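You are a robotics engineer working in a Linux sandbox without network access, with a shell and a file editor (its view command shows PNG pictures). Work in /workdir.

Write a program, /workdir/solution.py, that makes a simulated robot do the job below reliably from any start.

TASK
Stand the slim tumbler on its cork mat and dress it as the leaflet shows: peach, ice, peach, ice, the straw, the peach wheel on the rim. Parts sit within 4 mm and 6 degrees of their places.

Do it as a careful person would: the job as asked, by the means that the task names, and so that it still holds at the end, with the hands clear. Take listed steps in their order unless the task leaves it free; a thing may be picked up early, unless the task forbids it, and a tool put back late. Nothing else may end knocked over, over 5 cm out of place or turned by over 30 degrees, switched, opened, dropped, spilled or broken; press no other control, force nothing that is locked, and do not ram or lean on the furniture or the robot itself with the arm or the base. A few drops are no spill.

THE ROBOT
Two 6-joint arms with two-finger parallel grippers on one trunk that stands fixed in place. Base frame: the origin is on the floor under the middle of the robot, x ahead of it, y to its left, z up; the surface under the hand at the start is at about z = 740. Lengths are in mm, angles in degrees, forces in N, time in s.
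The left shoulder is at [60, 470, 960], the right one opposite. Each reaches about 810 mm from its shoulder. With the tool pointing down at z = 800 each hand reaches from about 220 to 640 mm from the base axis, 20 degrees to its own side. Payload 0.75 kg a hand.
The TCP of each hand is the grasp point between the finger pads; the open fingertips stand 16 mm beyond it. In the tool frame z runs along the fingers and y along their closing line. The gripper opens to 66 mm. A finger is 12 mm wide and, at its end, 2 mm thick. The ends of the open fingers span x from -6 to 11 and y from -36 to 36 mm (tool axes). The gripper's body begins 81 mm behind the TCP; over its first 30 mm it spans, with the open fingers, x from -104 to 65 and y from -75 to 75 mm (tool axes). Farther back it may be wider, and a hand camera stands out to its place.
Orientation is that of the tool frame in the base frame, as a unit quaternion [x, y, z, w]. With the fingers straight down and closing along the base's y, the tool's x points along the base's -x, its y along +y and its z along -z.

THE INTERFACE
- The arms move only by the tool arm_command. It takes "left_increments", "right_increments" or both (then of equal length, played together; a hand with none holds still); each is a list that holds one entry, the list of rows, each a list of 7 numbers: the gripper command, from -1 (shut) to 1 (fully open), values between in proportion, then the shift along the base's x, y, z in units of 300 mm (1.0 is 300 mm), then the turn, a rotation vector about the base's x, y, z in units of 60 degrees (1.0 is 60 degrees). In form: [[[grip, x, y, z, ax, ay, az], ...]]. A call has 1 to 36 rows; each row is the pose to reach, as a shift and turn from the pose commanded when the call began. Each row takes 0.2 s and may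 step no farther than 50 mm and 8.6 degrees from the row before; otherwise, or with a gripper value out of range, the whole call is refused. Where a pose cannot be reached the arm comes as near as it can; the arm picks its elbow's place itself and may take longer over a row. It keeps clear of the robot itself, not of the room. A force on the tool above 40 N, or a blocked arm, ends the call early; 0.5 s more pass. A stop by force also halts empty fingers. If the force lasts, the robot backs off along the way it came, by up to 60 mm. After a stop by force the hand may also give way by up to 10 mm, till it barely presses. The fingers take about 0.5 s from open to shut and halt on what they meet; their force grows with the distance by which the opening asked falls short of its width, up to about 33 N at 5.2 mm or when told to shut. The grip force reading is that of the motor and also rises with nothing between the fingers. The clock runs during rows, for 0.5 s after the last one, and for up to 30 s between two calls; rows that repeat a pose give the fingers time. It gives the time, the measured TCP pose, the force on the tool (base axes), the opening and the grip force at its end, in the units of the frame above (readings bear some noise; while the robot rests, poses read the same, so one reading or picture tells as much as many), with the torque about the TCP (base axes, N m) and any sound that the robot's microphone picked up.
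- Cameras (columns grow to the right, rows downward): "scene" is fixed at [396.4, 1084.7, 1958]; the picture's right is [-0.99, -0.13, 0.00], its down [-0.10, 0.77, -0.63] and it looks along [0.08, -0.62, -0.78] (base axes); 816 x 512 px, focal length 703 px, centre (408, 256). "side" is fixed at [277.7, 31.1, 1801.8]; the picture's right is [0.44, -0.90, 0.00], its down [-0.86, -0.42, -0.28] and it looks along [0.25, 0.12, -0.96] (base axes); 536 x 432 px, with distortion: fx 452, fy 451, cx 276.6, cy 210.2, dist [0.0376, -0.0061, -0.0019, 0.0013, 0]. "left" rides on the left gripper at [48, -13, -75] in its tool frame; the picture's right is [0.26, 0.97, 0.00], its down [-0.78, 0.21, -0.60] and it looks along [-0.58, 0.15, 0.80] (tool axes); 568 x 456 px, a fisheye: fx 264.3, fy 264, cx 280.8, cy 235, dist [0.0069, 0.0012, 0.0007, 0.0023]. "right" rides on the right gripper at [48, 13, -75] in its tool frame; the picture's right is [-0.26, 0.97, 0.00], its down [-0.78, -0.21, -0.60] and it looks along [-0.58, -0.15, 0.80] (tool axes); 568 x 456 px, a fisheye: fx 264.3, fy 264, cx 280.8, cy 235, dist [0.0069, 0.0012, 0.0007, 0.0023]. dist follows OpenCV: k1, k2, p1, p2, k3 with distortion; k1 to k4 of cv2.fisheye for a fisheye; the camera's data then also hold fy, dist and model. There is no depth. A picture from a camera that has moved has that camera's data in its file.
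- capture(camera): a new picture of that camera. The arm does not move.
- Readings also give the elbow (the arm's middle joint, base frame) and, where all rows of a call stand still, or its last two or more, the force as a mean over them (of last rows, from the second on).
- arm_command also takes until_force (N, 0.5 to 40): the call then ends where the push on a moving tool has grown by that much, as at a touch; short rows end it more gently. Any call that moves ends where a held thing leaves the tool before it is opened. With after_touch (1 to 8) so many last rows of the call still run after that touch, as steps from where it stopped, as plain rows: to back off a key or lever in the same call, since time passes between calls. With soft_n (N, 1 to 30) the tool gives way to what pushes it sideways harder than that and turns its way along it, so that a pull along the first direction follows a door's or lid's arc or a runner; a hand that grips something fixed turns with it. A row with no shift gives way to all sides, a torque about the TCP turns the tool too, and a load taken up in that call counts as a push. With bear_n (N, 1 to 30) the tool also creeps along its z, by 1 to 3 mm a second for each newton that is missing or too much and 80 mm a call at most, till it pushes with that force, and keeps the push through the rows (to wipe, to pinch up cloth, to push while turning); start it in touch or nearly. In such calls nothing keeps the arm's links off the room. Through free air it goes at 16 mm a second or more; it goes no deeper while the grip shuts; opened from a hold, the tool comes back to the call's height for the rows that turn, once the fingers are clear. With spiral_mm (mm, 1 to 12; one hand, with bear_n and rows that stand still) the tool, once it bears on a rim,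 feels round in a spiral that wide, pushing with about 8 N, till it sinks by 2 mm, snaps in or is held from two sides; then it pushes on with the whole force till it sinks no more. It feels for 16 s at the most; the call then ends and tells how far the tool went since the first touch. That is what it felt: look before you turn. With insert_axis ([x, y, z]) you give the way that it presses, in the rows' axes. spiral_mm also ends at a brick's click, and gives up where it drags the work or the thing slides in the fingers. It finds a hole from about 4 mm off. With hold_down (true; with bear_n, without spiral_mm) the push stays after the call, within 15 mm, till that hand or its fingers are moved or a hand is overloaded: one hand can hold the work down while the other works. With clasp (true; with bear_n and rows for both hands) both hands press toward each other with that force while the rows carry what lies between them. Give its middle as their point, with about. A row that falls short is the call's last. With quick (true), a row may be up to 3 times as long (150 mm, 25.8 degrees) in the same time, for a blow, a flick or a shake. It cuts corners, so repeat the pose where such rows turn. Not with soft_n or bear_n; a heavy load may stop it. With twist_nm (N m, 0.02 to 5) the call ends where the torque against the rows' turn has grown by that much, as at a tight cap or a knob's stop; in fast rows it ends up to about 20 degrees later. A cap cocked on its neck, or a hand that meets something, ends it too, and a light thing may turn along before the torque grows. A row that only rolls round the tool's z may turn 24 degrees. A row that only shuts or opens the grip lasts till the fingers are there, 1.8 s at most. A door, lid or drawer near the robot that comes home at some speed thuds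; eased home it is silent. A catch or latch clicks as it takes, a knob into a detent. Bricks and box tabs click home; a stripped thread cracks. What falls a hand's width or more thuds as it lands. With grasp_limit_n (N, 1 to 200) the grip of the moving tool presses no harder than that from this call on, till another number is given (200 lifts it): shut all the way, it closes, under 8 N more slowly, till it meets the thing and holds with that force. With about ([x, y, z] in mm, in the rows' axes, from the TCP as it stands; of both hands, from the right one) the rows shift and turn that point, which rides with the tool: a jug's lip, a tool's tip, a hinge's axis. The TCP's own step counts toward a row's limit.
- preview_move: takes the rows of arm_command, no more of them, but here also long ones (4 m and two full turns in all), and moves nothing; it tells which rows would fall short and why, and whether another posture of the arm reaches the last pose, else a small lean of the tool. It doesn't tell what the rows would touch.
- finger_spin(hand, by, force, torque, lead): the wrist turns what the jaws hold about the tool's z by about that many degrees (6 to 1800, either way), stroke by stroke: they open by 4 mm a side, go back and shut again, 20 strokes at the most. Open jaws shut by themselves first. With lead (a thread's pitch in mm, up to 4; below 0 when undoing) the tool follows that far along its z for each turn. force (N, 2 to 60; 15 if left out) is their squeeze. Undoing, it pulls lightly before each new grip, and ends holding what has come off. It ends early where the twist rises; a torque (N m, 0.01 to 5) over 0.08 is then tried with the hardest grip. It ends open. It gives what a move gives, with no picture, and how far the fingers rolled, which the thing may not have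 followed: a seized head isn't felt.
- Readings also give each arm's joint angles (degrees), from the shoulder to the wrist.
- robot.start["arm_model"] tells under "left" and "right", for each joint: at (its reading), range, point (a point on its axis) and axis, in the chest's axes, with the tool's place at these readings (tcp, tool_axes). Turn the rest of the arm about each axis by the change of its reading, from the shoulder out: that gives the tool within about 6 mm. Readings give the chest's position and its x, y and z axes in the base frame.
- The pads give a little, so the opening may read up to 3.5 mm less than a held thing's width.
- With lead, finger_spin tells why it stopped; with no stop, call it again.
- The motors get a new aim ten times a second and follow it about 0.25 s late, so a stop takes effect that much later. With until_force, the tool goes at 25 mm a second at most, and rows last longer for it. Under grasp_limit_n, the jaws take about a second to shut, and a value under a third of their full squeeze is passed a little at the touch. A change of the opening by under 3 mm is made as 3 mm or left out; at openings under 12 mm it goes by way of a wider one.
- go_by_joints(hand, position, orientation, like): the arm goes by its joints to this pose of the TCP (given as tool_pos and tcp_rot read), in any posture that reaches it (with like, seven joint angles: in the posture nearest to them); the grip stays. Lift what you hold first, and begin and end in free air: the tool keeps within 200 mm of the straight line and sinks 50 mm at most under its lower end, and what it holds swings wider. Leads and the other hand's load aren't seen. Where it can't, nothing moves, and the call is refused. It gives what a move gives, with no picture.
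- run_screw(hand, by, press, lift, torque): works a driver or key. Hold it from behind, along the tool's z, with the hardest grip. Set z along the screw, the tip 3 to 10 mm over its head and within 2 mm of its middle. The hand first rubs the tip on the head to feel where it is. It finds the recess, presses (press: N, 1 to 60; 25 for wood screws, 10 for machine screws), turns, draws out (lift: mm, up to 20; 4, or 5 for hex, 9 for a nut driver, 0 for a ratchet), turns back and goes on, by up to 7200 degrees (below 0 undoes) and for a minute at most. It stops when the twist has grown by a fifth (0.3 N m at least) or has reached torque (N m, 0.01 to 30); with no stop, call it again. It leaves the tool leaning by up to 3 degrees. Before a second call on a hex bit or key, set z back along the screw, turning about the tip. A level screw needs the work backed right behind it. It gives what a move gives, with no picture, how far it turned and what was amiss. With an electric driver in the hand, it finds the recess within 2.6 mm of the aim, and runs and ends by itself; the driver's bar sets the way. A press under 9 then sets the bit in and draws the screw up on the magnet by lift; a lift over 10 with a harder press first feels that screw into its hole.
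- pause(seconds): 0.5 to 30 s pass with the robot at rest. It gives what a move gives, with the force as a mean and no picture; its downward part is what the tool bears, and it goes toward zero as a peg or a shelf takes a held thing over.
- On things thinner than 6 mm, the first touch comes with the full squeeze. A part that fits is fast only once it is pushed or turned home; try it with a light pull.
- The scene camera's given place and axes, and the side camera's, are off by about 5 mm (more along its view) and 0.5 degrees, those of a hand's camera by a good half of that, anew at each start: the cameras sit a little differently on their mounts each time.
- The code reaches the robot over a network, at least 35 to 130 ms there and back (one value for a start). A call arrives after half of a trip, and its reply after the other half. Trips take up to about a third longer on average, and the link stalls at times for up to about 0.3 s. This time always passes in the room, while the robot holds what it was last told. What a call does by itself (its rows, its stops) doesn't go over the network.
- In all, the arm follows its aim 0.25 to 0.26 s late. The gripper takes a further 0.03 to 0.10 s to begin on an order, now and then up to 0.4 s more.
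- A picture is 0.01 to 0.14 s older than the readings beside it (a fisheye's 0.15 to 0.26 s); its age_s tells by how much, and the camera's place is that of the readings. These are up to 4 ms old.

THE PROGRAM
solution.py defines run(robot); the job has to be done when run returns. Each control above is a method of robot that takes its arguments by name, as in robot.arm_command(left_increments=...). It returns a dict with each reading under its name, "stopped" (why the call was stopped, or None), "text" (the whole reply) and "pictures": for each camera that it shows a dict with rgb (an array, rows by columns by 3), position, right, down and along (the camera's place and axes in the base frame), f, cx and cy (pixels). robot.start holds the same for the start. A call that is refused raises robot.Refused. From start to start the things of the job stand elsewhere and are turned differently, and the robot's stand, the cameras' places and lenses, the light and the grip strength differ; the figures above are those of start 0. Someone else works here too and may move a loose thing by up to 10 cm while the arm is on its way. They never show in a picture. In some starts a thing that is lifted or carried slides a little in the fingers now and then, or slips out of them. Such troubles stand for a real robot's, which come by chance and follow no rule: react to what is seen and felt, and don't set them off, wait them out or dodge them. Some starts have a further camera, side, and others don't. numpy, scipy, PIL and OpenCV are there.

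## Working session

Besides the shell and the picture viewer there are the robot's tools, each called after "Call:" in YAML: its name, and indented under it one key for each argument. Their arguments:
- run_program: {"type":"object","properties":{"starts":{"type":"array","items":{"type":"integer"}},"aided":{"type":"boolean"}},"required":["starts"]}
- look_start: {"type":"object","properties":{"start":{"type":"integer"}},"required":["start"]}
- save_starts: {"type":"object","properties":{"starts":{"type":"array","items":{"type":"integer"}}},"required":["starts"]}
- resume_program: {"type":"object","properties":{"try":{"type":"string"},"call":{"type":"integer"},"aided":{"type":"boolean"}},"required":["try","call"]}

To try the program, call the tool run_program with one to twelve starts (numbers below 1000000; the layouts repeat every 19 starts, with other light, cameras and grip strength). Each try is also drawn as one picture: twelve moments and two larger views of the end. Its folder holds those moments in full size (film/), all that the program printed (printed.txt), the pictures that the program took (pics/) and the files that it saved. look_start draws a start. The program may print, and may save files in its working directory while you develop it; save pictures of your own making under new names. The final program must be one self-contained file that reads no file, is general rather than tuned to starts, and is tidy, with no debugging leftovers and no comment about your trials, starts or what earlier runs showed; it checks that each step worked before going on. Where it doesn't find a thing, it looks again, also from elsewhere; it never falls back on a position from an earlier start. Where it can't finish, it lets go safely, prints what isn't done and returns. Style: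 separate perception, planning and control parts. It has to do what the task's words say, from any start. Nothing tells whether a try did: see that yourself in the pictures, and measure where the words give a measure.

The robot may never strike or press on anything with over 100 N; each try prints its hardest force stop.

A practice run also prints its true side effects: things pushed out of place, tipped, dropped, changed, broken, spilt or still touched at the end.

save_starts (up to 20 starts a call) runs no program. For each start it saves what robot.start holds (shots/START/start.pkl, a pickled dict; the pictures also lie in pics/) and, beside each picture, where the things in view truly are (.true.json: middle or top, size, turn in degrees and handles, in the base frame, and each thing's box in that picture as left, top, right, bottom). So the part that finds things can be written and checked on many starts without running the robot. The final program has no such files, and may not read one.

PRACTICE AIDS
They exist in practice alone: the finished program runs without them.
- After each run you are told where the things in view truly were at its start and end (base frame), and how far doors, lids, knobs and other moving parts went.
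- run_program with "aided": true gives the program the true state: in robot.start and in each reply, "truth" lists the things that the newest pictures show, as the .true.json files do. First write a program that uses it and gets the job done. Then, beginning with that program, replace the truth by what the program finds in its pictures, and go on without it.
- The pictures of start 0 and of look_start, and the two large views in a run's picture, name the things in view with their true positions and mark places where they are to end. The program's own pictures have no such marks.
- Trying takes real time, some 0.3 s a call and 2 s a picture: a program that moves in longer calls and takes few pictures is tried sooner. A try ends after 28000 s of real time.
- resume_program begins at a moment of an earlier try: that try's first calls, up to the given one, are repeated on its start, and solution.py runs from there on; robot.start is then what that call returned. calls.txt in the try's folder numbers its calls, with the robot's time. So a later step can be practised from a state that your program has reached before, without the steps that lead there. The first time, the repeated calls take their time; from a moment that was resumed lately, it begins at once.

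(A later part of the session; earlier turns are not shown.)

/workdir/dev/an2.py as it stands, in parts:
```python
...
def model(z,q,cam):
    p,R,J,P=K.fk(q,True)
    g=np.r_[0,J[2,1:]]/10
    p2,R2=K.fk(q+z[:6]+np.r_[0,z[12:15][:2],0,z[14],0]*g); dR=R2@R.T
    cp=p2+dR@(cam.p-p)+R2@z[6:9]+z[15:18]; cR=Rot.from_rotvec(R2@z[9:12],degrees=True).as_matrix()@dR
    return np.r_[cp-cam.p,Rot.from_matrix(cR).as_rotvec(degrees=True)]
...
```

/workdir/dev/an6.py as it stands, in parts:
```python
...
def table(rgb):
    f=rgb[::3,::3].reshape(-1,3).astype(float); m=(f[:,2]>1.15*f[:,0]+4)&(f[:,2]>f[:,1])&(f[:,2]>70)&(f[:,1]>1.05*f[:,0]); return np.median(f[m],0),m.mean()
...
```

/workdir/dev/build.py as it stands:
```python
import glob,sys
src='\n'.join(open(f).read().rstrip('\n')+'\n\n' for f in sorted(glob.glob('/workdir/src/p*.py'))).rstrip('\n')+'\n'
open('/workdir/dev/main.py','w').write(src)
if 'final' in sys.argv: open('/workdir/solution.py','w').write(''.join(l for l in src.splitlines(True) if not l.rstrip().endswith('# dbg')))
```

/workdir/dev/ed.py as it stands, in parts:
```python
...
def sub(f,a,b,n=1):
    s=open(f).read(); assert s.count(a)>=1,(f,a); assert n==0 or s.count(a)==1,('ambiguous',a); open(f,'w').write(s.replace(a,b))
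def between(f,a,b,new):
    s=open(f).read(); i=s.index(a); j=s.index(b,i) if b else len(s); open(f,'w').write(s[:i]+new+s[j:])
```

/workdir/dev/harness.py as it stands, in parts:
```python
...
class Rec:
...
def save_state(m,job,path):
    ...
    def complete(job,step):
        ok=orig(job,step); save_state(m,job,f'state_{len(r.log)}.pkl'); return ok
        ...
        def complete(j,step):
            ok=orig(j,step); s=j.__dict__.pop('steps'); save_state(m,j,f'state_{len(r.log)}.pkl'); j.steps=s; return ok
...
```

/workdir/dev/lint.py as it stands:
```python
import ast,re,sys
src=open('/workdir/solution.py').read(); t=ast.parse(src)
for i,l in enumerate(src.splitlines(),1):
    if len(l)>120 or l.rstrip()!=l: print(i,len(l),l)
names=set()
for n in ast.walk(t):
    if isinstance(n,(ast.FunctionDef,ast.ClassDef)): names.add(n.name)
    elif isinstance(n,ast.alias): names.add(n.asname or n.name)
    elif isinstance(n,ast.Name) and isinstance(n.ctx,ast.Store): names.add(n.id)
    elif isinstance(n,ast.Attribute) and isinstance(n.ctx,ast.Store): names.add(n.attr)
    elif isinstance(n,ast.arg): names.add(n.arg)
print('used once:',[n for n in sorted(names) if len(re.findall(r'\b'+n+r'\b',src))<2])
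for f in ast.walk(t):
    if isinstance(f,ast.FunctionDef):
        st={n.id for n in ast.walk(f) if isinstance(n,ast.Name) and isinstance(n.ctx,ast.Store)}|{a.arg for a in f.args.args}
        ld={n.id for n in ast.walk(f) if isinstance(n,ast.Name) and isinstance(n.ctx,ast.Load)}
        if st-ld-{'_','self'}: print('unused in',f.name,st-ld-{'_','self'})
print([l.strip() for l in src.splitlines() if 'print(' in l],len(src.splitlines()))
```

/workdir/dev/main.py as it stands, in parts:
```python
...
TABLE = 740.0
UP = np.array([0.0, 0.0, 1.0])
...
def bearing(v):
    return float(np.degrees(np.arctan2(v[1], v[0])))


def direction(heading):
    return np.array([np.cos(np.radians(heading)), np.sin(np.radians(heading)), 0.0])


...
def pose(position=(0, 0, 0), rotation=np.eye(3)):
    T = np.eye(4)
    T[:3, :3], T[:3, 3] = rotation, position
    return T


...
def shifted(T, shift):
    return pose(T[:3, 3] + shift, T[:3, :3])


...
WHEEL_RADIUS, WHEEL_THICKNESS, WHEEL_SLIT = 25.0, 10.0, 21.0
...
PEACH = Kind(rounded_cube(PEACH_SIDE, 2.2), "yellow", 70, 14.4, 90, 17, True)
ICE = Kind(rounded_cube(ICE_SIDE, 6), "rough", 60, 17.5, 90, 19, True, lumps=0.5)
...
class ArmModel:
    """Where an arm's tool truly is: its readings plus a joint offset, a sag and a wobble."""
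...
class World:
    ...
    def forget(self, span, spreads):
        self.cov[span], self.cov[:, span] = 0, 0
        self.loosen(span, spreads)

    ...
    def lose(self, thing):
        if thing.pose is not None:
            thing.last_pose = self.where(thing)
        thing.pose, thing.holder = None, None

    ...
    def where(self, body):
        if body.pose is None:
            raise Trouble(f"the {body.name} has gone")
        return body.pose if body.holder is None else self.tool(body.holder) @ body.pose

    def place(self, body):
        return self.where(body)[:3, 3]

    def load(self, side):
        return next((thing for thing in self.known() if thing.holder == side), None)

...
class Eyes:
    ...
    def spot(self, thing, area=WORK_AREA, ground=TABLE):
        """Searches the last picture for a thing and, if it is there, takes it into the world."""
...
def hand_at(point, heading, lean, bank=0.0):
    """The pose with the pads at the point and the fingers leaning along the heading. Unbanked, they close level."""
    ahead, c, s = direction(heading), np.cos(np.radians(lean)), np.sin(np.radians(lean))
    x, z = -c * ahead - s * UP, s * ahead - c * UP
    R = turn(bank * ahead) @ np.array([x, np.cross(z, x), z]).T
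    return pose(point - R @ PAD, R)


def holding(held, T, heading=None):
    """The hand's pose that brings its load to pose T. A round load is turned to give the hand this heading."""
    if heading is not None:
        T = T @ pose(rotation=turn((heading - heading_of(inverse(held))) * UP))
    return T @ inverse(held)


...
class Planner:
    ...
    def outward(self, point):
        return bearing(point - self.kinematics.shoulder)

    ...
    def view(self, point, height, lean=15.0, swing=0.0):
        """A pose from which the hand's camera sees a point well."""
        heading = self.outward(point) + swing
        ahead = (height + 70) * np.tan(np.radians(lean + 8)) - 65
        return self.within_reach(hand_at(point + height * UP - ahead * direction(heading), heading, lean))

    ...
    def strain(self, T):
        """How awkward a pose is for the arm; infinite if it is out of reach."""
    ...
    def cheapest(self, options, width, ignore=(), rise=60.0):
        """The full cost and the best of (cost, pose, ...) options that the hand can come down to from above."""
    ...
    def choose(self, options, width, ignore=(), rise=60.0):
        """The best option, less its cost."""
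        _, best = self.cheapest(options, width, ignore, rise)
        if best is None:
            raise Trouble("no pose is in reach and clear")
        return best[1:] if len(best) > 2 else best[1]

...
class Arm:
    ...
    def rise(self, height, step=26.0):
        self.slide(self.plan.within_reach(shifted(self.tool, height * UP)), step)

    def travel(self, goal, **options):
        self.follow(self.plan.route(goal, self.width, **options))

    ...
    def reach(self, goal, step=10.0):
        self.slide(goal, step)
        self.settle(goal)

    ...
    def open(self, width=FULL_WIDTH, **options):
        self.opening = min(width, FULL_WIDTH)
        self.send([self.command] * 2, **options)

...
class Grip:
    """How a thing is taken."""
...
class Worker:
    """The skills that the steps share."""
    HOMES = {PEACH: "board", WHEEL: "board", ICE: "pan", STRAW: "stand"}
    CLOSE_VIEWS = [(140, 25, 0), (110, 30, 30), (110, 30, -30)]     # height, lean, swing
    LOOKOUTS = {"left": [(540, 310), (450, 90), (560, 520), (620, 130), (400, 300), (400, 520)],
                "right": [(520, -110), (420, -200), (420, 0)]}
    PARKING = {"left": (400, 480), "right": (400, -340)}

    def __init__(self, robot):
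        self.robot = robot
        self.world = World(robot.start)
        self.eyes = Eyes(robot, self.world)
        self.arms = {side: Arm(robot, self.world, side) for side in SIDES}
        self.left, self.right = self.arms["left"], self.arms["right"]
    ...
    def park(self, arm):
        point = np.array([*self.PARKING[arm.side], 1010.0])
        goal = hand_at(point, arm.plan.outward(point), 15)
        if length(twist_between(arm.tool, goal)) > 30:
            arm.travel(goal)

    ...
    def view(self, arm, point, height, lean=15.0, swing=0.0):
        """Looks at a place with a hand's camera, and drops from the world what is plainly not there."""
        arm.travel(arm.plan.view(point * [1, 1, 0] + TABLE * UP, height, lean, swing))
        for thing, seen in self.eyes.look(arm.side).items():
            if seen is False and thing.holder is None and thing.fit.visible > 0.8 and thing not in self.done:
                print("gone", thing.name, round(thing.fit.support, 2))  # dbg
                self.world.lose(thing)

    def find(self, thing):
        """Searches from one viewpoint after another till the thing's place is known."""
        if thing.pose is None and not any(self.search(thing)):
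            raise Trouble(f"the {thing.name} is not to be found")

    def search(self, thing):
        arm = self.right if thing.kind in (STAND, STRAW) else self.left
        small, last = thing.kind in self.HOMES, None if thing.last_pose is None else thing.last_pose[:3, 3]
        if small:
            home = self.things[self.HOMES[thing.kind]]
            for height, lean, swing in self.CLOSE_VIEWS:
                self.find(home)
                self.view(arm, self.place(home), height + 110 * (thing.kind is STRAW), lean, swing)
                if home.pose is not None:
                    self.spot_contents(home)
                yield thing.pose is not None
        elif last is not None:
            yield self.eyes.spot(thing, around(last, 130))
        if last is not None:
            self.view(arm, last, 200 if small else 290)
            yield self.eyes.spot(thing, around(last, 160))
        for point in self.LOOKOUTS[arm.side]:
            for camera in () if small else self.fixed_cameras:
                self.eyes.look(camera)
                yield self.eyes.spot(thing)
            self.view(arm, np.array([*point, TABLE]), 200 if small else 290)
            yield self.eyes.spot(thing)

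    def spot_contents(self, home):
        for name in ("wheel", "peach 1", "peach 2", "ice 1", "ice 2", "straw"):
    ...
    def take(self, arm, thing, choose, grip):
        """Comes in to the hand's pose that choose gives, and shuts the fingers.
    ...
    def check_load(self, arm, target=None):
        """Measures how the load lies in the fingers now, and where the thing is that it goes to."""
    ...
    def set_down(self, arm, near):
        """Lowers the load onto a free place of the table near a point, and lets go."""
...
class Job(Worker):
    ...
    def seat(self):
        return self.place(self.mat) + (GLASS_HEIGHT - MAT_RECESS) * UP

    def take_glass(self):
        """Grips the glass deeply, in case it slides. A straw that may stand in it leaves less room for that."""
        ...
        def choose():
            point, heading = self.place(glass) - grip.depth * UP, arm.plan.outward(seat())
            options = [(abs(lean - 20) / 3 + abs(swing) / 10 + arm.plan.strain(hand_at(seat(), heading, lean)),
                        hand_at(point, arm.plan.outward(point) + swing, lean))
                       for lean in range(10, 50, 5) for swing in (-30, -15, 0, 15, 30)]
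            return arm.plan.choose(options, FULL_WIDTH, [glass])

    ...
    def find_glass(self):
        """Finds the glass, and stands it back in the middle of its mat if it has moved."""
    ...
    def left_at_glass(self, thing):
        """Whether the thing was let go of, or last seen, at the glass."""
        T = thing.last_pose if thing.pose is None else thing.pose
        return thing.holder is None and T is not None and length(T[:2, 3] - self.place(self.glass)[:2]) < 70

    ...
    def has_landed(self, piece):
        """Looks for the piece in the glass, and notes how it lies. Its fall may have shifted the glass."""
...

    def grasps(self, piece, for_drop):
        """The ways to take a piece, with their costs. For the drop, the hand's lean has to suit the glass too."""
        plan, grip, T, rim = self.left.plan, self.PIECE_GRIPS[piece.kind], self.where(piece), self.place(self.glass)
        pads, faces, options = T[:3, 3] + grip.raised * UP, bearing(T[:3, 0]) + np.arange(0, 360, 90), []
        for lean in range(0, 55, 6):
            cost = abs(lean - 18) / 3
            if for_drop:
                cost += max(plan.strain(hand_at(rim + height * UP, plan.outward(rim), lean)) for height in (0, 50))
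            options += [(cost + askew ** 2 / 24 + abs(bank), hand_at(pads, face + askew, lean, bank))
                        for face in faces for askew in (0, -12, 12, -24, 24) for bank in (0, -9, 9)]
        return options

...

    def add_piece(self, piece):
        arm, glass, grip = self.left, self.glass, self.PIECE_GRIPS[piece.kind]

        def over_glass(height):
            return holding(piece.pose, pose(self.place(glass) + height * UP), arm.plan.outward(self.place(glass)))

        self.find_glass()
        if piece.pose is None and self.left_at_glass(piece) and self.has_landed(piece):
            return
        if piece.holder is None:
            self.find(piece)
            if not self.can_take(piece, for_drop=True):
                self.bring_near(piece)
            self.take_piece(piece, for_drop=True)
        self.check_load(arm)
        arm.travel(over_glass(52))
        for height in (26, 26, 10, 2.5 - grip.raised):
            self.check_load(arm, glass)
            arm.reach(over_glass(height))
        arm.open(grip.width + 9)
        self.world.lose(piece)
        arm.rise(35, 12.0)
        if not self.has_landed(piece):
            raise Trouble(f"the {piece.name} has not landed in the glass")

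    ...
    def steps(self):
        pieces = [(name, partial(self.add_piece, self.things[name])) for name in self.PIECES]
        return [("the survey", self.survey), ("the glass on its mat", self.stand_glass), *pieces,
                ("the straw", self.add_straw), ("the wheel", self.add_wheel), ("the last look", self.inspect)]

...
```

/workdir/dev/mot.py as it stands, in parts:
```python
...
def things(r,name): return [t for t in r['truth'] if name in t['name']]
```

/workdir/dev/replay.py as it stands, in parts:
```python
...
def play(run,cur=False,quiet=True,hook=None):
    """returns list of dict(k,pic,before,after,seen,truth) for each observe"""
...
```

```bash
cd /workdir; sed -n 330,684p src/p2_perception.py
```

```text
class ArmModel:
    """Where an arm's tool truly is: its readings plus a joint offset, a sag and a wobble."""
    OFFSET = np.array([1.5, 1.5, 1.5, 2.5, 2.5, 2.5])
    SAG = np.array([0.0, 0.5, 0.5, 0.7, 0.7, 0.0])
    WOBBLE = np.array([0.04, 0.06, 0.06, 0.12, 0.12, 0.12])
    SPREADS = np.r_[OFFSET, SAG, WOBBLE]

    def __init__(self, start, side, span):
        self.side, self.span = side, span
        self.kinematics = Kinematics(start, side)
        self.errors = np.zeros(18)
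        self.read(start)

    def read(self, reply):
        rotation = Rotation.from_quat(reply[self.side + "_tcp_rot"]).as_matrix()
        self.reading = pose(reply[self.side + "_tool_pos"], rotation)
        self.joints = np.array(reply[self.side + "_joint angles"])[Kinematics.JOINTS]
        self.width, self.squeeze = reply[self.side + "_grip_width"], reply[self.side + "_finger_force"]

    def error_terms(self):
        T, J, points = self.kinematics.forward(self.joints)
        levers = np.cross(placed(T, [0, 0, -100]) - points, -UP)
        return np.hstack([np.eye(6), np.diag((levers * J[3:].T).sum(1) / 500), np.eye(6)])

    def true_joints(self):
        return self.joints + self.error_terms() @ self.errors

    def tool(self):
        """The tool's true pose, and its twist per unit of each error."""
        true, J, _ = self.kinematics.forward(self.true_joints())
        return true @ inverse(self.kinematics.forward(self.joints)[0]) @ self.reading, J @ self.error_terms()


class World:
    """A Kalman filter over the poses of the cameras and things and over the arms' errors."""
    THINGS = {"mat": MAT, "glass": GLASS, "board": BOARD, "pan": PAN, "stand": STAND, "peach 1": PEACH,
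              "peach 2": PEACH, "wheel": WHEEL, "ice 1": ICE, "ice 2": ICE, "straw": STRAW}

    def __init__(self, start):
        self.cov = np.zeros((0, 0))
        self.arms = {side: ArmModel(start, side, self.add_unknowns(ArmModel.SPREADS)) for side in SIDES}
        self.cameras, self.told_mounts, self.gains = {}, {}, {}
        for name, data in start["pictures"].items():
            camera = self.cameras[name] = Body(name, None, self.add_unknowns(np.zeros(6)))
            told = Picture(name, data).pose
            if name in SIDES:
                self.told_mounts[name] = inverse(self.arms[name].reading) @ told
                self.put(camera, self.told_mounts[name], [3, 3, 3, 0.25, 0.25, 0.25], name)
            else:
                self.put(camera, told, [6, 6, 7, 0.5, 0.5, 0.5])
        self.things = {name: Body(name, kind, self.add_unknowns(np.zeros(6))) for name, kind in self.THINGS.items()}

    def add_unknowns(self, spreads):
        span = slice(len(self.cov), len(self.cov) + len(spreads))
        self.cov = np.pad(self.cov, (0, len(spreads)))
        self.loosen(span, spreads)
        return span

    def loosen(self, span, spreads, lever=None):
        """Adds doubt. For a pose, the turns may be about a point that lies a lever short of its origin."""
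        root = np.diag(spreads) if lever is None else twists_at(lever, np.diag(spreads))
        self.cov[span, span] += root @ root.T

    def loosen_along(self, load, shift):
        """Adds doubt that a held thing may have slid by a shift, which is given in the base frame."""
        twist = np.r_[shift @ self.tool(load.holder)[:3, :3], 0, 0, 0]
        self.cov[load.span, load.span] += np.outer(twist, twist)

    def forget(self, span, spreads):
        self.cov[span], self.cov[:, span] = 0, 0
        self.loosen(span, spreads)

    def put(self, body, T, spreads, holder=None):
        """Starts a body's estimate anew."""
        body.pose, body.holder = T, holder
        self.forget(body.span, spreads)

    def snapshot(self):
        bodies = [*self.cameras.values(), *self.things.values()]
        return (self.cov.copy(), {arm: arm.errors.copy() for arm in self.arms.values()},
                {body: (body.pose, body.fit) for body in bodies})

    def restore(self, cov, errors, bodies):
        self.cov = cov
        for arm in errors:
            arm.errors = errors[arm]
        for body in bodies:
            body.pose, body.fit = bodies[body]

    def lose(self, thing):
        if thing.pose is not None:
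            thing.last_pose = self.where(thing)
        thing.pose, thing.holder = None, None

    def known(self):
        return [thing for thing in self.things.values() if thing.pose is not None]

    def tool(self, side):
        return self.arms[side].tool()[0]

    def where(self, body):
        if body.pose is None:
            raise Trouble(f"the {body.name} has gone")
        return body.pose if body.holder is None else self.tool(body.holder) @ body.pose

    def place(self, body):
        return self.where(body)[:3, 3]

    def load(self, side):
        return next((thing for thing in self.known() if thing.holder == side), None)

    def read(self, reply):
        """Takes new readings. The farther an arm has moved, the less is known of its wobble."""
        for arm in self.arms.values():
            before = arm.joints
            arm.read(reply)
            kept = np.exp(-length(arm.joints - before) / 25 - 0.02)
            wobble = slice(arm.span.stop - 6, arm.span.stop)
            arm.errors[12:] *= kept
            self.cov[wobble] *= kept
            self.cov[:, wobble] *= kept
            self.loosen(wobble, ArmModel.WOBBLE * np.sqrt(1 - kept ** 2))

    def sensitivity(self, body, point):
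        """The body's twist about a point for a unit of each unknown."""
        G = np.zeros((6, len(self.cov)))
        axes = np.eye(3)
        if body.holder is not None:
            arm = self.arms[body.holder]
            tool, J = arm.tool()
            G[:, arm.span], axes = twists_at(point - tool[:3, 3], J), tool[:3, :3]
        if body.span is not None:
            G[:, body.span] = twists_at(point - self.where(body)[:3, 3], np.kron(np.eye(2), axes))
        return G

    def correct(self, change):
        for arm in self.arms.values():
            arm.errors += change[arm.span]
        for body in [*self.cameras.values(), *self.known()]:
            body.pose = nudged(body.pose, change[body.span])

    def develop(self, name, data):
        """Makes a Picture of a camera's data."""
        picture = Picture(name, data)
        if name in SIDES:
            self.arms[name].reading = picture.pose @ inverse(self.told_mounts[name])
        picture.pose = self.where(self.cameras[name])
        picture.field = picture.blind.copy()
        if name in SIDES:
            self.cover_fingers(picture, picture.blind, name)
        self.gains[name] = picture.balance(self.gains.get(name, np.ones(3, np.float32)))
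        return picture

    def cover_fingers(self, picture, mask, side):
        for sign, part in itertools.product((-1, 1), range(len(FINGER_CUTS) - 1)):
            picture.cover(mask, placed(self.tool(side), finger_part(self.arms[side].width, sign, part)), 3)

    def ground(self, point):
        """The height of what a thing at this place would stand on."""
        for name, floor, reach in (("board", 0, (85, 55)), ("pan", -10, (68, 43)), ("mat", -MAT_RECESS, (8, 8))):
            base = self.things[name]
            if base.pose is not None and (abs(placed(inverse(base.pose), point)[:2]) < reach).all():
                return base.pose[2, 3] + floor
        return TABLE

    def inside(self, name, points):
        """Which of the points lie within the glass or the stand."""
        vessel = self.things[name]
        if vessel.pose is None:
            return np.zeros(len(points), bool)
        local = placed(inverse(self.where(vessel)), points)
        return (np.hypot(local[:, 0], local[:, 1]) < GLASS_BORE) & (local[:, 2] < vessel.kind.bulk[:, 2].max())

    def hidden(self, picture, thing, T=None):
        """The mask of where the thing can't be made out: at pose T, or wherever it may be."""
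        mask, pan = picture.blind.copy(), self.things["pan"]
        for side in set(SIDES) - {picture.camera, thing.holder}:
            self.cover_fingers(picture, mask, side)
        if thing.kind is STRAW and T is not None:
            points = placed(T, STRAW.bulk)
            if self.inside("stand", points).any():
                picture.cover(mask, points[self.inside("stand", points)], 10)
            return mask
        if thing.kind in (GLASS, ICE):
            mask |= picture.glare
        if thing.kind is ICE and pan.pose is not None:
            mask |= picture.region(placed(pan.pose, PAN.shape), 5) > picture.region(placed(pan.pose, PAN_FLOOR), 0)
        for other in self.known():
            at = self.where(other)
            nearer = T is None or length(at[:3, 3] - picture.eye) < length(T[:3, 3] - picture.eye)
            over_rim = T is not None and other.kind is GLASS and T[2, 3] > at[2, 3]
            if other is not thing and other.kind.tall and nearer and not over_rim:
                picture.cover(mask, placed(at, other.kind.bulk), 2)
            if other.kind is BOARD and thing.kind is ICE and T is None:     # the wheel's holder looks like ice
                picture.cover(mask, placed(at, np.vstack([BOARD.shape, BOARD.shape + 25 * UP])), 2)
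        return mask

    def measure(self, picture, thing, hidden=None, search=True, part=None):
        """Fits a thing, or a part of it, to the picture and, if it fits, corrects the estimate.

        Returns True if it was seen, False if it is missing, and None if the picture does not tell.
        """
        camera = self.cameras[picture.camera]
        picture.pose, T = self.where(camera), self.where(thing)
        H = self.sensitivity(thing, T[:3, 3]) - self.sensitivity(camera, T[:3, 3])
        variances, axes = np.linalg.eigh(H @ self.cov @ H.T)
        spreads = np.sqrt(np.maximum(variances, 1e-8))
        if thing.kind is STRAW and self.inside("glass", placed(T, STRAW.bulk)).any():
            if thing.holder is not None:
                return None
            part = STRAW_END
        hidden = self.hidden(picture, thing, T) if hidden is None else hidden
        fit = thing.fit = match(picture, part or thing.kind, T, axes * spreads, hidden, search)
        if fit.visible < 0.35 * thing.kind.share:
            return None
        if fit.values @ fit.values > 36:
            return None if part is STRAW_END else False
        if fit.support < 0.5:
            return None if part is STRAW_END or fit.contrast > thing.kind.faint else False
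        gain = self.cov @ H.T @ axes / spreads
        self.correct(gain @ fit.values)
        self.cov -= gain @ (np.eye(6) - fit.covariance) @ gain.T
        picture.pose = self.where(camera)
        if thing.kind is STRAW and picture.scale_at(placed(T, -STRAW_TIP)) > 1.2:
            self.measure_top(picture, thing, hidden)
        return True

    def measure_top(self, picture, straw, hidden):
        """Corrects the estimate by where the straw's top shows, of which its outline tells little."""
        camera, T = self.cameras[picture.camera], self.where(straw)
        top, axis = placed(T, -STRAW_TIP), T[:3, 2]
        beyond = picture.straw_end(top, axis, hidden)
        if beyond is not None:
            ray = unit(top - picture.eye)
            sideways = axis - (axis @ ray) * ray
            h = unit(sideways) @ (self.sensitivity(straw, top) - self.sensitivity(camera, top))[:3]
            variance = h @ self.cov @ h + ((1 + 8 / picture.scale_at(top) ** 2) * length(sideways)) ** 2 + 0.1
            offset, gain = beyond * length(sideways), self.cov @ h / variance
            print("  end", picture.camera, 1, beyond, round(offset, 1), round(variance ** 0.5, 1))  # dbg
            if offset ** 2 < 16 * variance:
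                self.correct(gain * offset)
                self.cov -= np.outer(gain, gain) * variance
                picture.pose = self.where(camera)

    def observe(self, picture, things):
        """Measures the things. If several large ones are missing at once, it tries whether the arm was misjudged."""
        def count(seen, verdict):
            return sum(seen[thing] is verdict for thing in large)

        large = [thing for thing in things if thing.kind in (MAT, BOARD, PAN, STAND)]
        before = self.snapshot()
        seen = self.measure_all(picture, things)
        if picture.camera in SIDES and count(seen, False) > 1:
            arm, after = self.arms[picture.camera], self.snapshot()
            self.restore(*before)
            self.forget(arm.span, ArmModel.SPREADS)
            arm.errors[:] = 0
            large.sort(key=lambda thing: length(self.place(thing) - picture.eye))
            anew = self.measure_all(picture, large + [thing for thing in things if thing not in large])
            print("arm misjudged?", picture.camera, count(seen, True), count(anew, True))  # dbg
            if count(anew, True) > count(seen, True) + 1:
                return anew
            self.restore(*after)
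            picture.pose = self.where(self.cameras[picture.camera])
        return seen

    def measure_all(self, picture, things):
        """Measures the things in turn. A large correction is refined in a second pass."""
        prior, before = self.cov.copy(), self.where(self.cameras[picture.camera])
        seen = {thing: self.measure(picture, thing) for thing in things}
        if length(twist_between(before, picture.pose)[3:]) > 0.8:
            self.cov = prior
            for thing in sorted(things, key=lambda thing: not seen[thing]):
                seen[thing] = self.measure(picture, thing, search=not seen[thing])
        return seen

    def measure_foot(self, picture):
        """Measures the glass by where its foot hides the mat."""
        glass, mat = self.things["glass"], self.things["mat"]
        on_mat = cv2.erode(picture.region(placed(mat.pose, MAT.shape), 0), np.ones((9, 9)))
        core = picture.region(placed(self.where(glass), np.vstack([ring(25, 22 - GLASS_HEIGHT), ring(25, 0)])), 0)
        return self.measure(picture, glass, picture.blind | 1 - on_mat | core, part=FOOT)

    def calibrate_mount(self, picture):
        """Finds how a hand's camera sits from where it shows the fingertips."""
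        side = picture.camera
        width = self.arms[side].width
        prior = self.cov.copy()
        for search, sign in itertools.product((True, False), (-1, 1)):
            if sign < 0:
                self.cov = prior.copy()
            tip = Body("fingertip", Kind(finger_part(width, sign, 0), "dark", 60), None)
            tip.pose, tip.holder = np.eye(4), side
            hidden = picture.field.copy()
            picture.pose = self.where(self.cameras[side])
            picture.cover(hidden, placed(self.tool(side), finger_part(width, sign, 1)), 2)
            if not self.measure(picture, tip, hidden, search):
                return False
        return True


# ======================================================================================
# Perception: searching
# ======================================================================================

WORK_AREA = ((280.0, -300.0), (820.0, 760.0))


def around(point, reach):
    return np.maximum(point[:2] - reach, WORK_AREA[0]), np.minimum(point[:2] + reach, WORK_AREA[1])


def blobs(picture, kind, z, area, hidden, count):
    """The likeliest places at height z for a blob of this kind."""
    cell = 2.0
    grid = np.stack(np.meshgrid(*(np.arange(a - 80, b + 80, cell) for a, b in zip(*area)), [z], indexing="ij"), -1)
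    grid = grid[:, :, 0]
    uv = picture.pixels(grid).astype(np.float32)
    seen = (nearest(hidden, uv) == 0).astype(np.float32)
    shown = cv2.remap(picture.shown(kind), uv[..., 0], uv[..., 1], cv2.INTER_LINEAR) * seen
    r = np.hypot(*np.meshgrid(*[np.arange(-60, 61) * cell] * 2)) / kind.radius
    inside, outside = (abs(r - 0.95) < 0.15, abs(r - 1.5) < 0.2) if kind is GLASS else (r < 0.9, abs(r - 1.4) < 0.25)

    def mean(region):
        weights = region.astype(np.float32) / region.sum()
        return cv2.filter2D(shown, -1, weights) / np.maximum(cv2.filter2D(seen, -1, weights), 0.6)

    score = mean(inside) - mean(outside)
    score[((grid[..., :2] < area[0]) | (grid[..., :2] > area[1])).any(-1)] = 0
    places = []
    while len(places) < count and score.max() > 0.08:
        places.append(grid[np.unravel_index(score.argmax(), score.shape)])
        score[np.linalg.norm(grid - places[-1], axis=-1) < kind.radius] = 0
    return places


def best_turn(picture, kind, place, spreads, hidden):
    """Fits a thing near a place, however it is turned. Returns a score and the pose."""
    root, best = np.diag(spreads), (0.0, None)
    for yaw in np.arange(0, kind.period or 1, 22.5):
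        T = pose(place, turn(yaw * UP))
        fit = match(picture, kind, T, root, hidden)
        if fit.visible > 0.45 and fit.contrast * fit.support > best[0]:
            best = (fit.contrast * fit.support, nudged(T, root @ fit.values))
    return best


def candidates(picture, kind, z, area, hidden, count=6):
    """Upright things of this kind in the picture, best first, as (score, pose)."""
    slack = 0.15 * kind.radius + 2
    spreads = [slack, slack, 0.3, 0.3, 0.3, 5.0 if kind.period else 1e-3]
    found = [best_turn(picture, kind, place, spreads, hidden) for place in blobs(picture, kind, z, area, hidden, count)]
    return sorted(found, key=lambda item: -item[0])
```

```bash
cd /workdir; ls shots | head -30; python - <<'EOF'
import json,glob
for s in range(19):
    fs=glob.glob(f'shots/{s}/pics/*scene*.true.json') or glob.glob(f'shots/{s}/*scene*.true.json')
    if not fs: continue
    d=json.load(open(fs[0]))
    d=d if isinstance(d,list) else d.get('things',d)
    if s==0: print(d[:2] if isinstance(d,list) else d)
    print(s,' '.join('%s(%d,%d)'%(t['name'][:10],*(t.get('middle') or t.get('top'))[:2]) for t in d if 'ice' not in t['name'] and 'peach' not in t['name']))
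EOF
```

```text
0
1
10
11
12
13
14
15
16
17
18
2
3
4
5
6
7
8
9
[{'name': 'rimmed cork mat', 'centre': [588.0, 239.0, 745.0], 'size': [96.0, 96.0, 11.0], 'yaw': -75.0, 'tilt': 0, 'foot_top_z': [740.0, 751.0], 'box': [350, 279, 396, 318]}, {'name': 'slim sugared tumbler', 'centre': [538.0, 382.0, 820.0], 'size': [58.0, 58.0, 160.0], 'yaw': -92.0, 'tilt': 0, 'foot_top_z': [740.0, 900.0], 'box': [368, 302, 401, 374]}]Traceback (most recent call last):
  File "<stdin>", line 8, in <module>
  File "<stdin>", line 8, in <genexpr>
TypeError: 'NoneType' object is not subscriptable
```

View /workdir/start0/pics/000_scene.png

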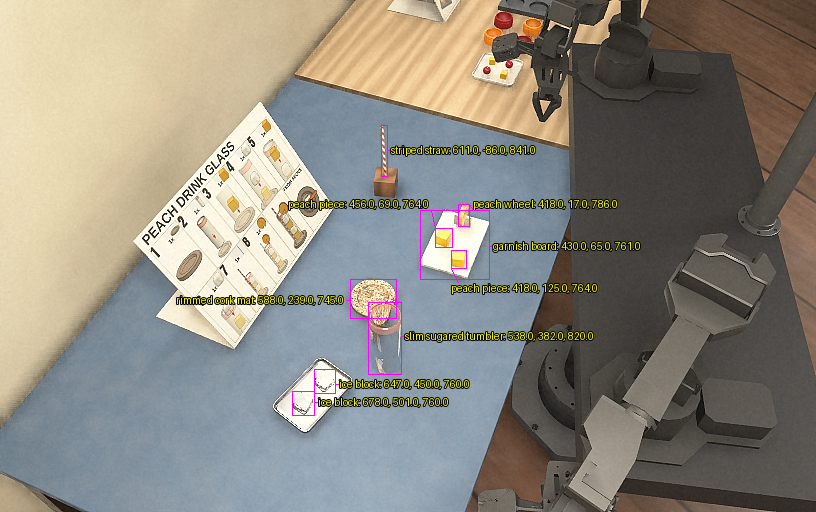

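```bash
cd /workdir; python - <<'EOF'
import json,glob
for s in range(19):
    fs=glob.glob(f'shots/{s}/pics/*scene*.true.json') or glob.glob(f'shots/{s}/*scene*.true.json')
    if not fs: continue
    d=json.load(open(fs[0]))
    d=d if isinstance(d,list) else d.get('things',d)
    print(s,' '.join('%s(%d,%d)'%(t['name'].split()[-1],*(t.get('centre') or t.get('top'))[:2]) for t in d if 'ice' not in t['name'] and 'piece' not in t['name']))
EOF
cat dev/harness.py; cat dev/res.sh
```

```text
0 mat(588,239) tumbler(538,382) wheel(418,17) straw(611,-86) board(430,65)
1 mat(581,267) tumbler(449,379) wheel(387,45) straw(571,-100) board(416,85) stand(568,-100)
2 mat(547,239) tumbler(469,361) wheel(387,-12) straw(626,-135) board(425,20)
3 mat(563,213) tumbler(519,400) wheel(342,29) straw(495,-83) board(380,62) stand(494,-80)
4 mat(574,240) tumbler(684,384) wheel(444,37) straw(574,-179) board(462,84) stand(571,-178)
5 mat(565,268) tumbler(495,384) wheel(357,13) straw(569,-178) board(387,54) stand(566,-177)
6 mat(566,216) tumbler(550,397) wheel(401,68) straw(375,-70) stand(375,-67) board(437,103)
7 mat(543,218) tumbler(612,392) wheel(351,37) straw(469,-64) board(378,79) stand(469,-61)
8 mat(598,261) tumbler(560,421) wheel(432,10) straw(484,-100) stand(482,-97) board(467,46)
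9 mat(556,233) tumbler(545,398) wheel(403,51) straw(595,-93) board(412,101) stand(593,-92)
10 mat(575,218) tumbler(532,345) wheel(362,28) straw(542,-103) board(391,69) stand(539,-102)
11 mat(547,252) tumbler(663,375) wheel(408,29) straw(555,-102) board(446,62) stand(553,-100)
12 mat(584,279) tumbler(686,398) wheel(378,-2) straw(597,-68) board(395,44) stand(594,-67)
13 mat(545,230) tumbler(651,373) wheel(384,13) straw(499,-150) board(412,55) stand(497,-148)
14 mat(592,264) tumbler(541,417) wheel(363,17) straw(525,-192) board(401,50) stand(523,-190)
15 mat(584,267) tumbler(531,385) wheel(425,10) straw(475,-151) board(435,59) stand(474,-148)
16 mat(563,256) tumbler(534,423) wheel(415,20) straw(513,-105) board(396,66) stand(511,-104)
17 mat(592,258) tumbler(490,399) wheel(434,31) straw(562,-190) board(473,62) stand(561,-188)
18 mat(580,237) tumbler(715,357) wheel(435,28) straw(494,-111) board(434,78) stand(491,-110)
import sys, pickle, shutil, traceback, time, numpy as np, builtins
np.set_printoptions(precision=1,suppress=True,linewidth=190)
QUIET=False
class Stop(BaseException): pass
class Rec:
    def __init__(s,robot): s.r=robot; s.start=robot.start; s.Refused=robot.Refused; s.log=[]
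    def __getattr__(s,name):
        def call(**kw):
            try: rep=getattr(s.r,name)(**kw)
            except s.Refused as e: s.log.append((name,kw,('refused',str(e)))); raise
            s.log.append((name,kw,rep))
            if rep.get('stopped'): print('  STOP',rep['stopped'])
            return rep
        return call
def run(robot,entry=None):
    shutil.copy('/workdir/dev/main.py','main_used.py')
    import main
    r=Rec(robot); pr=builtins.print; t0=time.process_time()
    dbg=open('dbg.txt','w')
    def p(*a,**k):
        pr(f'[{len(r.log)}]',*a,file=dbg,flush=True)
        if not QUIET and str(a[0]).startswith(('Try','Not','slid')): pr(f'[{len(r.log)}]',*a,**k)
    main.print=p
    try: (entry or main.run)(r)
    except Stop: pass
    except Exception: traceback.print_exc(limit=-3,file=sys.stdout)
    finally:
        pr('calls',len(r.log),'pics',sum(l[0]=='capture' for l in r.log),'cpu',round(time.process_time()-t0))
        pickle.dump((r.start,r.log),open('log.pkl','wb'))

KINDS='MAT GLASS BOARD PAN STAND PEACH ICE WHEEL STRAW'.split()
def save_state(m,job,path):
    class P(pickle.Pickler):
        def persistent_id(s,o):
            if o is job.robot: return 'robot'
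            if isinstance(o,m.Kind):
                for k in KINDS:
                    if o is getattr(m,k): return k
    pic=job.eyes.picture; job.eyes.picture=None
    P(open(path,'wb')).dump(job); job.eyes.picture=pic
def load_state(m,robot,path):
    class U(pickle.Unpickler):
        def persistent_load(s,k): return robot if k=='robot' else getattr(m,k)
    return U(open(path,'rb')).load()
def with_states(r):
    import main as m
    orig=m.Job.complete
    def complete(job,step):
        ok=orig(job,step); save_state(m,job,f'state_{len(r.log)}.pkl'); return ok
    m.Job.complete=complete
    try: m.run(r)
    finally: m.Job.complete=orig
def resumer(path,first,last=99,prep=None):
    def entry(r):
        import main as m
        job=load_state(m,r,path); open('resume.txt','w').write(repr((path,first,last)))
        steps=job.steps; job.steps=lambda:steps()[first:last]
        if prep: prep(m,job)
        orig=m.Job.complete
        def complete(j,step):
            ok=orig(j,step); s=j.__dict__.pop('steps'); save_state(m,j,f'state_{len(r.log)}.pkl'); j.steps=s; return ok
        m.Job.complete=complete
        try: job.run()
        finally: m.Job.complete=orig
    return entry
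#!/bin/bash
# res.sh RUNFOLDER CALL FIRST [LAST]
cat > /workdir/solution.py <<F
import sys; sys.path.insert(0,'/workdir/dev')
import harness
def run(robot): harness.run(robot,harness.resumer('/workdir/runs/$1/state_$2.pkl',$3,${4:-99}))
F
```

```bash
cd /workdir; cat > dev/e90.py <<'EOF'
import sys; sys.path.insert(0,'dev')
from ed import *
sub(p6,'''                "right": [(520, -110), (420, -200), (420, 0)]}''','''                "right": [(520, -110), (420, -200), (420, 0), (660, -130)]}''')
sub(p6,'''            self.view(arm, np.array([*point, TABLE]), 200 if small else 290)
            yield self.eyes.spot(thing)

''','''            self.view(arm, np.array([*point, TABLE]), 200 if small and arm is self.left else 290)
            yield self.eyes.spot(thing)
        if thing.kind in (PEACH, ICE):
            yield self.search_right_side(thing)

    def search_right_side(self, piece):
        """Looks with the right hand, from over the straw's top, for a piece that has slid across the table."""
        self.park(self.left)
        for point in self.LOOKOUTS["right"]:
            self.view(self.right, np.array([*point, TABLE]), 235)
            if self.eyes.spot(piece):
                break
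        self.park(self.right)
        return piece.pose is not None

''')
between(p6,'    def grasps(self, piece, for_drop):','    def add_piece(self, piece):','''    def grasps(self, arm, piece, for_drop):
        """The ways to take a piece, with their costs. For the drop, the hand's lean has to suit the glass too."""
        plan, grip, T, rim = arm.plan, self.PIECE_GRIPS[piece.kind], self.where(piece), self.place(self.glass)
        pads, faces, options = T[:3, 3] + grip.raised * UP, bearing(T[:3, 0]) + np.arange(0, 360, 90), []
        for lean in range(0, 55, 6):
            cost = abs(lean - 18) / 3
            if for_drop:
                cost += max(plan.strain(hand_at(rim + height * UP, plan.outward(rim), lean)) for height in (0, 50))
            options += [(cost + askew ** 2 / 24 + abs(bank), hand_at(pads, face + askew, lean, bank))
                        for face in faces for askew in (0, -12, 12, -24, 24) for bank in (0, -9, 9)]
        return options

    def can_take(self, piece, for_drop, ignore=()):
        options, opening = self.grasps(self.left, piece, for_drop), self.PIECE_GRIPS[piece.kind].opening
        return self.left.plan.cheapest(options, opening, [piece, *ignore])[0] < np.inf

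    def take_piece(self, arm, piece, for_drop):
        grip = self.PIECE_GRIPS[piece.kind]
        self.take(arm, piece, lambda: arm.plan.choose(self.grasps(arm, piece, for_drop), grip.opening, [piece]), grip)
        arm.rise(45)

    def pass_over(self, piece):
        """Has the right hand bring a piece from its side of the table to where both hands reach."""
        arm = self.right
        if piece.holder is None:
            self.take_piece(arm, piece, for_drop=False)
        self.check_load(arm)
        self.set_down(arm, np.array([*self.COMMON_GROUND, TABLE]))

    def bring_near(self, piece):
        """Moves a piece from an awkward place into the open. If it lies behind the glass, that is set aside for it."""
        arm = self.left

        def in_the_open(swing):
            return arm.plan.kinematics.shoulder + 440 * direction(arm.plan.outward(self.seat()) + swing)

        if self.place(piece)[1] < 0:
            self.find_straw()
            if not self.can_take(piece, for_drop=False):
                self.pass_over(piece)
            self.park(self.right)
        if not self.can_take(piece, for_drop=False) and self.can_take(piece, for_drop=False, ignore=[self.glass]):
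            self.take_glass()
            self.check_load(arm)
            self.set_down(arm, in_the_open(40))
        self.take_piece(arm, piece, for_drop=False)
        self.check_load(arm)
        self.set_down(arm, in_the_open(18))
        self.find_glass()

''')
EOF
cat dev/ed.py
```

```text
p1,p2,p3,p4,p5,p6=[f'/workdir/src/{x}.py' for x in 'p1_geometry p2_perception p3_eyes p4_planning p5_control p6_job'.split()]
def sub(f,a,b,n=1):
    s=open(f).read(); assert s.count(a)>=1,(f,a); assert n==0 or s.count(a)==1,('ambiguous',a); open(f,'w').write(s.replace(a,b))
def between(f,a,b,new):
    s=open(f).read(); i=s.index(a); j=s.index(b,i) if b else len(s); open(f,'w').write(s[:i]+new+s[j:])
```

```bash
cd /workdir; cat >> dev/e90.py <<'EOF'
sub(p6,'''        self.find_glass()
        if piece.pose is None and self.left_at_glass(piece) and self.has_landed(piece):''','''        if piece.holder == "right":
            self.pass_over(piece)
        self.park(self.right)
        self.find_glass()
        if piece.pose is None and self.left_at_glass(piece) and self.has_landed(piece):''')
sub(p6,"            self.take_piece(piece, for_drop=True)","            self.take_piece(arm, piece, for_drop=True)")
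sub(p6,'''    def fetch_straw(self):
        arm, straw, stand = self.right, self.straw, self.things["stand"]
''','''    def find_straw(self):
        stand = self.things["stand"]
        self.park(self.left)
        self.find(stand)
        self.view(self.right, self.place(stand), 220, 30, 30)   # a single view tells too little of this arm's errors
        self.find(self.straw)

    def fetch_straw(self):
        arm, straw = self.right, self.straw
''')
sub(p6,'''        self.park(self.left)
        self.find(stand)
        self.view(arm, self.place(stand), 220, 30, 30)      # a single view tells too little of this arm's errors
        self.find(straw)
''','''        self.find_straw()
''')
sub(p6,'''    WHEEL_GRIP = Grip(30, WHEEL_THICKNESS, 13)
''','''    WHEEL_GRIP = Grip(30, WHEEL_THICKNESS, 13)
    COMMON_GROUND = (480, 20)
''')
EOF
python dev/e90.py && python dev/build.py && python dev/lint.py; ls runs | tail -20; ls runs/085_start75 runs/086_start75 runs/084_start70 | head -60
```

```text
used once: ['__post_init__']
['print("Not done: the straw does not stand upright.")', 'print("Not done: the glass is not in the middle of its mat.")', 'print(f"Trying again, as {trouble}.")', 'print("Not done:", ", ".join(title for title, _ in steps[index:]))'] 1954
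081_start67
081_start68
081_start69
082_start61
083_start61
083_start9
084_start70
084_start71
084_start72
084_start73
084_start74
084_start75
084_start76
084_start77
084_start78
084_start79
084_start80
084_start81
085_start75
086_start75
runs/084_start70:
calls.txt
film
film.png
pics
printed.txt
solution.py

runs/085_start75:
calls.txt
dbg.txt
film
film.png
log.pkl
main_used.py
pics
printed.txt
solution.py

runs/086_start75:
calls.txt
dbg.txt
film
film.png
log.pkl
main_used.py
pics
printed.txt
solution.py
```

```bash
cd /workdir; cat > dev/x_far.py <<'EOF'
"""stages a piece on the right side of the table, then runs on"""
import harness, numpy as np
def stage(name,places,last=5):
    def entry(r):
        import main as m
        job=m.Job(r); W=job.world; steps=job.steps; index=2+job.PIECES.index(name)
        for _,step in steps()[:index]: job.complete(step)
        piece=job.things[name]; job.find(piece); twin=job.things[name[:-1]+'2']; job.find(twin)
        job.find_straw(); job.park(job.right)
        job.take_piece(job.left,piece,False); job.check_load(job.left); job.set_down(job.left,np.array([*job.COMMON_GROUND,740.])); job.park(job.left)
        m.print('Try common',job.place(piece))
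        arm=job.right; job.take_piece(arm,piece,False); job.check_load(arm)
        stand=job.place(job.things['stand'])
        h=m.TABLE+1-piece.kind.bulk[:,2].min()
        options=[(k+abs(sw)/100,m.holding(piece.pose,m.pose([*p,h]),arm.plan.outward(np.array([*p,h]))+sw)) for k,p in enumerate(places) for sw in (0,20,-20)]
        goal=arm.plan.choose(options,66)
        arm.travel(m.shifted(goal,20*m.UP)); arm.reach(goal,6.); arm.open(); m.print('Try staged',job.place(piece)); W.lose(piece); arm.rise(75); job.park(arm)
        piece.last_pose=m.pose(job.seat()+[0,75,50])
        W.forget(arm.model.span,m.ArmModel.SPREADS); arm.model.errors[:]=0; job.straw.pose=job.straw.last_pose=None
        harness.save_state(m,job,f'state_{len(r.log)}.pkl')
        job.steps=lambda:steps()[index:last]; job.run()
    return entry
EOF
cat > solution.py <<'EOF'
import sys; sys.path.insert(0,'/workdir/dev')
import harness, x_far
def run(robot): harness.run(robot,x_far.stage('ice 1',[(641,-158),(660,-60),(480,-220)],4))
EOF
```

```text
(no output)
```

Call:
run_program:
  starts: [18]
  aided: true

```text
start 18: the program ran to its end; ended at 122 s after 88 calls; force stops 0; side effects: none; picture: runs/087_start18/film.png
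truly, at the start (base frame, mm): rimmed cork mat middle [580.0, 237.0, 745.0], turned -85.0 degrees; slim sugared tumbler middle [715.0, 357.0, 820.0], turned -101.0 degrees; peach piece middle [406.0, 132.0, 764.0], turned -76.0 degrees; ice block middle [571.0, 639.0, 760.0], turned -93.0 degrees; peach piece middle [458.0, 89.0, 764.0], turned -96.0 degrees; ice block middle [559.0, 580.0, 760.0], turned -107.0 degrees; peach wheel middle [435.0, 28.0, 786.0], turned -88.0 degrees; striped straw middle [494.0, -111.0, 841.0], turned -79.0 degrees; garnish board middle [434.0, 78.0, 761.0], turned -88.0 degrees; wooden straw stand middle [491.0, -110.0, 765.0], turned -79.0 degrees; steel ice pan middle [567.0, 610.0, 746.0], turned -101.0 degrees
truly, at the end (base frame, mm): rimmed cork mat middle [580.0, 237.0, 745.0], turned -85.0 degrees; slim sugared tumbler middle [581.0, 236.0, 825.0], turned -115.0 degrees; peach piece middle [406.0, 132.0, 764.0], turned -76.0 degrees; ice block middle [571.0, 639.0, 760.0], turned -93.0 degrees; peach piece middle [585.0, 236.0, 773.0], turned -33.0 degrees; ice block middle [559.0, 580.0, 760.0], turned -107.0 degrees; peach wheel middle [435.0, 28.0, 786.0], turned -88.0 degrees; striped straw middle [494.0, -111.0, 841.0], turned -79.0 degrees; peach cube middle [349.0, -548.0, 753.0], turned -105.0 degrees; cocktail cherry middle [396.0, -561.0, 753.0], turned -78.0 degrees; steel ice pan middle [567.0, 610.0, 746.0], turned -101.0 degrees; wooden straw stand middle [491.0, -110.0, 765.0], turned -79.0 degrees; square fruit dish middle [366.0, -579.0, 746.0], turned -105.0 degrees; peach cube middle [384.0, -609.0, 753.0], turned -87.0 degrees
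Traceback (most recent call last):
  File "/workdir/dev/main.py", line 1659, in grasps
    plan, grip, T, rim = arm.plan, self.PIECE_GRIPS[piece.kind], self.where(piece), self.place(self.glass)
                                                                                    ~~~~~~~~~~^^^^^^^^^^^^
  File "/workdir/dev/main.py", line 604, in place
    return self.where(body)[:3, 3]
           ~~~~~~~~~~^^^^^^
  File "/workdir/dev/main.py", line 600, in where
    raise Trouble(f"the {body.name} has gone")
main.Trouble: the glass has gone
calls 88 pics 26 cpu 9
```

```bash
cd /workdir; tail -20 runs/087_start18/dbg.txt; python - <<'EOF'
import sys; sys.path.insert(0,'/workdir/dev')
from replay import *
m,S,log=play('87/18')
for s in S[-7:]:
    g=s['after'].things['glass']
    print(s['k'],s['pic'].camera,s['seen'], g.fit and (round(g.fit.visible,2),round(g.fit.support,2),round(g.fit.contrast,2),round(g.fit.values@g.fit.values,1)))
EOF
ls runs/087_start18/pics | tail
```

```text
[18] took glass off [ 0.3 -0.1  1.1] width 57.6
[41] glass offset [ 1.3 -0.2  0.3]
[59] took peach 1 off [ 0.2 -0.1  0.1] width 26.6
[80] in glass peach 1 0.64 (array([   4.2,    0.2, -131.4]), -32)
[85] gone glass 0.25
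[87] gone board 0.34
DIVERGED at 84 capture capture
61 left {'mat': None, 'glass': None, 'board': True, 'pan': None, 'stand': True, 'peach 1': True, 'wheel': None} (0.0, 0.0, 0.0, np.float64(0.0))
63 left {'mat': True, 'glass': True, 'board': None, 'pan': None, 'stand': True, 'peach 1': True, 'wheel': None} (np.float64(0.75), np.float64(1.0), 0.68, np.float64(1.3))
66 left {'mat': True, 'glass': True, 'board': None, 'pan': None, 'stand': None, 'peach 1': True, 'wheel': None} (np.float64(0.71), np.float64(0.99), 0.7, np.float64(0.3))
69 left {'mat': True, 'glass': True, 'board': None, 'pan': None, 'stand': None, 'peach 1': True, 'wheel': None} (np.float64(0.71), np.float64(0.99), 0.7, np.float64(0.2))
73 left {'mat': True, 'glass': True, 'board': None, 'pan': None, 'stand': None, 'peach 1': True, 'wheel': None} (np.float64(0.64), np.float64(0.91), 0.52, np.float64(0.5))
80 left {'mat': None, 'glass': True, 'board': None, 'pan': True, 'stand': None, 'wheel': None} (np.float64(1.0), np.float64(1.0), 0.79, np.float64(0.2))
82 left {'mat': None, 'glass': None, 'board': None, 'pan': True, 'stand': None, 'wheel': None} (0.0, 0.0, 0.0, np.float64(0.0))
088_left.json
088_left.png
097_left.json
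097_left.png
099_left.json
099_left.png
103_right.json
103_right.png
106_right.json
106_right.png
```

```bash
cd /workdir; cat dev/lg.py; sed -n 1,20p dev/show.py; tail -8 runs/087_start18/calls.txt | cut -c1-150; python - <<'EOF'
from PIL import Image
a=[Image.open(f'/workdir/runs/087_start18/pics/{n}.png') for n in ('103_right','106_right')]
o=Image.new('RGB',(a[0].width*2,a[0].height)); [o.paste(x,(i*x.width,0)) for i,x in enumerate(a)]; o.save('/workdir/tmp/v1.png')
EOF
```

```text
import pickle,sys,glob,numpy as np
a=sys.argv[1].split('/'); d=glob.glob(f'/workdir/runs/{int(a[0]):03d}_start{a[1]}')[0]
st,log=pickle.load(open(d+'/log.pkl','rb')); side=sys.argv[5] if len(sys.argv)>5 else 'left'
for k in range(int(sys.argv[2])-1,int(sys.argv[3])):
    n,kw,r=log[k]
    if isinstance(r,tuple): print(k+1,r); continue
    rows=(kw.get(side+'_increments') or [[]])[0]
    print(k+1,n[:3],len(rows) or '',rows and round((rows[0][0]+1)*33,2) or '',r.get('t',''),r.get(side+'_grip_width',''),r.get(side+'_finger_force',''),np.round(r.get(side+'_tool_pos',[])).astype(int).tolist(),[(np.array(t['centre'],int).tolist(),t['tilt']) for t in r.get('truth') or [] if sys.argv[4] in t['name']],(r.get('stopped') or '')[:60],r.get('sound') or '')
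"""show.py RUN 'list of call numbers or None' [cols] [scale] [cur]"""
from replay import *
a=sys.argv; m,S,log=play(a[1],'cur' in a)
from util import *
want=eval(a[2]) if len(a)>2 else None
ims=[];lab=[]
for s in S:
    W=s['after']
    if want is None:
        o=[]
        for n,v in s['seen'].items():
            t=W.things[n]
            if v is None: continue
            tt=trues(s['truth'],n); e=''
            if tt:
                d=[W.where(t)[:3,3]-true_pose(x,t.kind)[:3,3] for x in tt]; e=str(min(d,key=length).round(1).tolist()).replace(' ','')
            o.append(f"{n[:2]+n[-1]}{'' if v else ' MISS'} {t.fit.support:.2f}{e}")
        print(s['k'],s['pic'].camera[:2],' '.join(o))
    elif s['k'] in want or want=='all':
        k=float(a[4]) if len(a)>4 else 1
81 108.3 s arm_command
82 108.5 s capture
83 112.5 s arm_command
84 116.2 s arm_command
85 116.3 s capture
86 119.6 s arm_command
87 119.7 s capture
88 122.3 s arm_command
```

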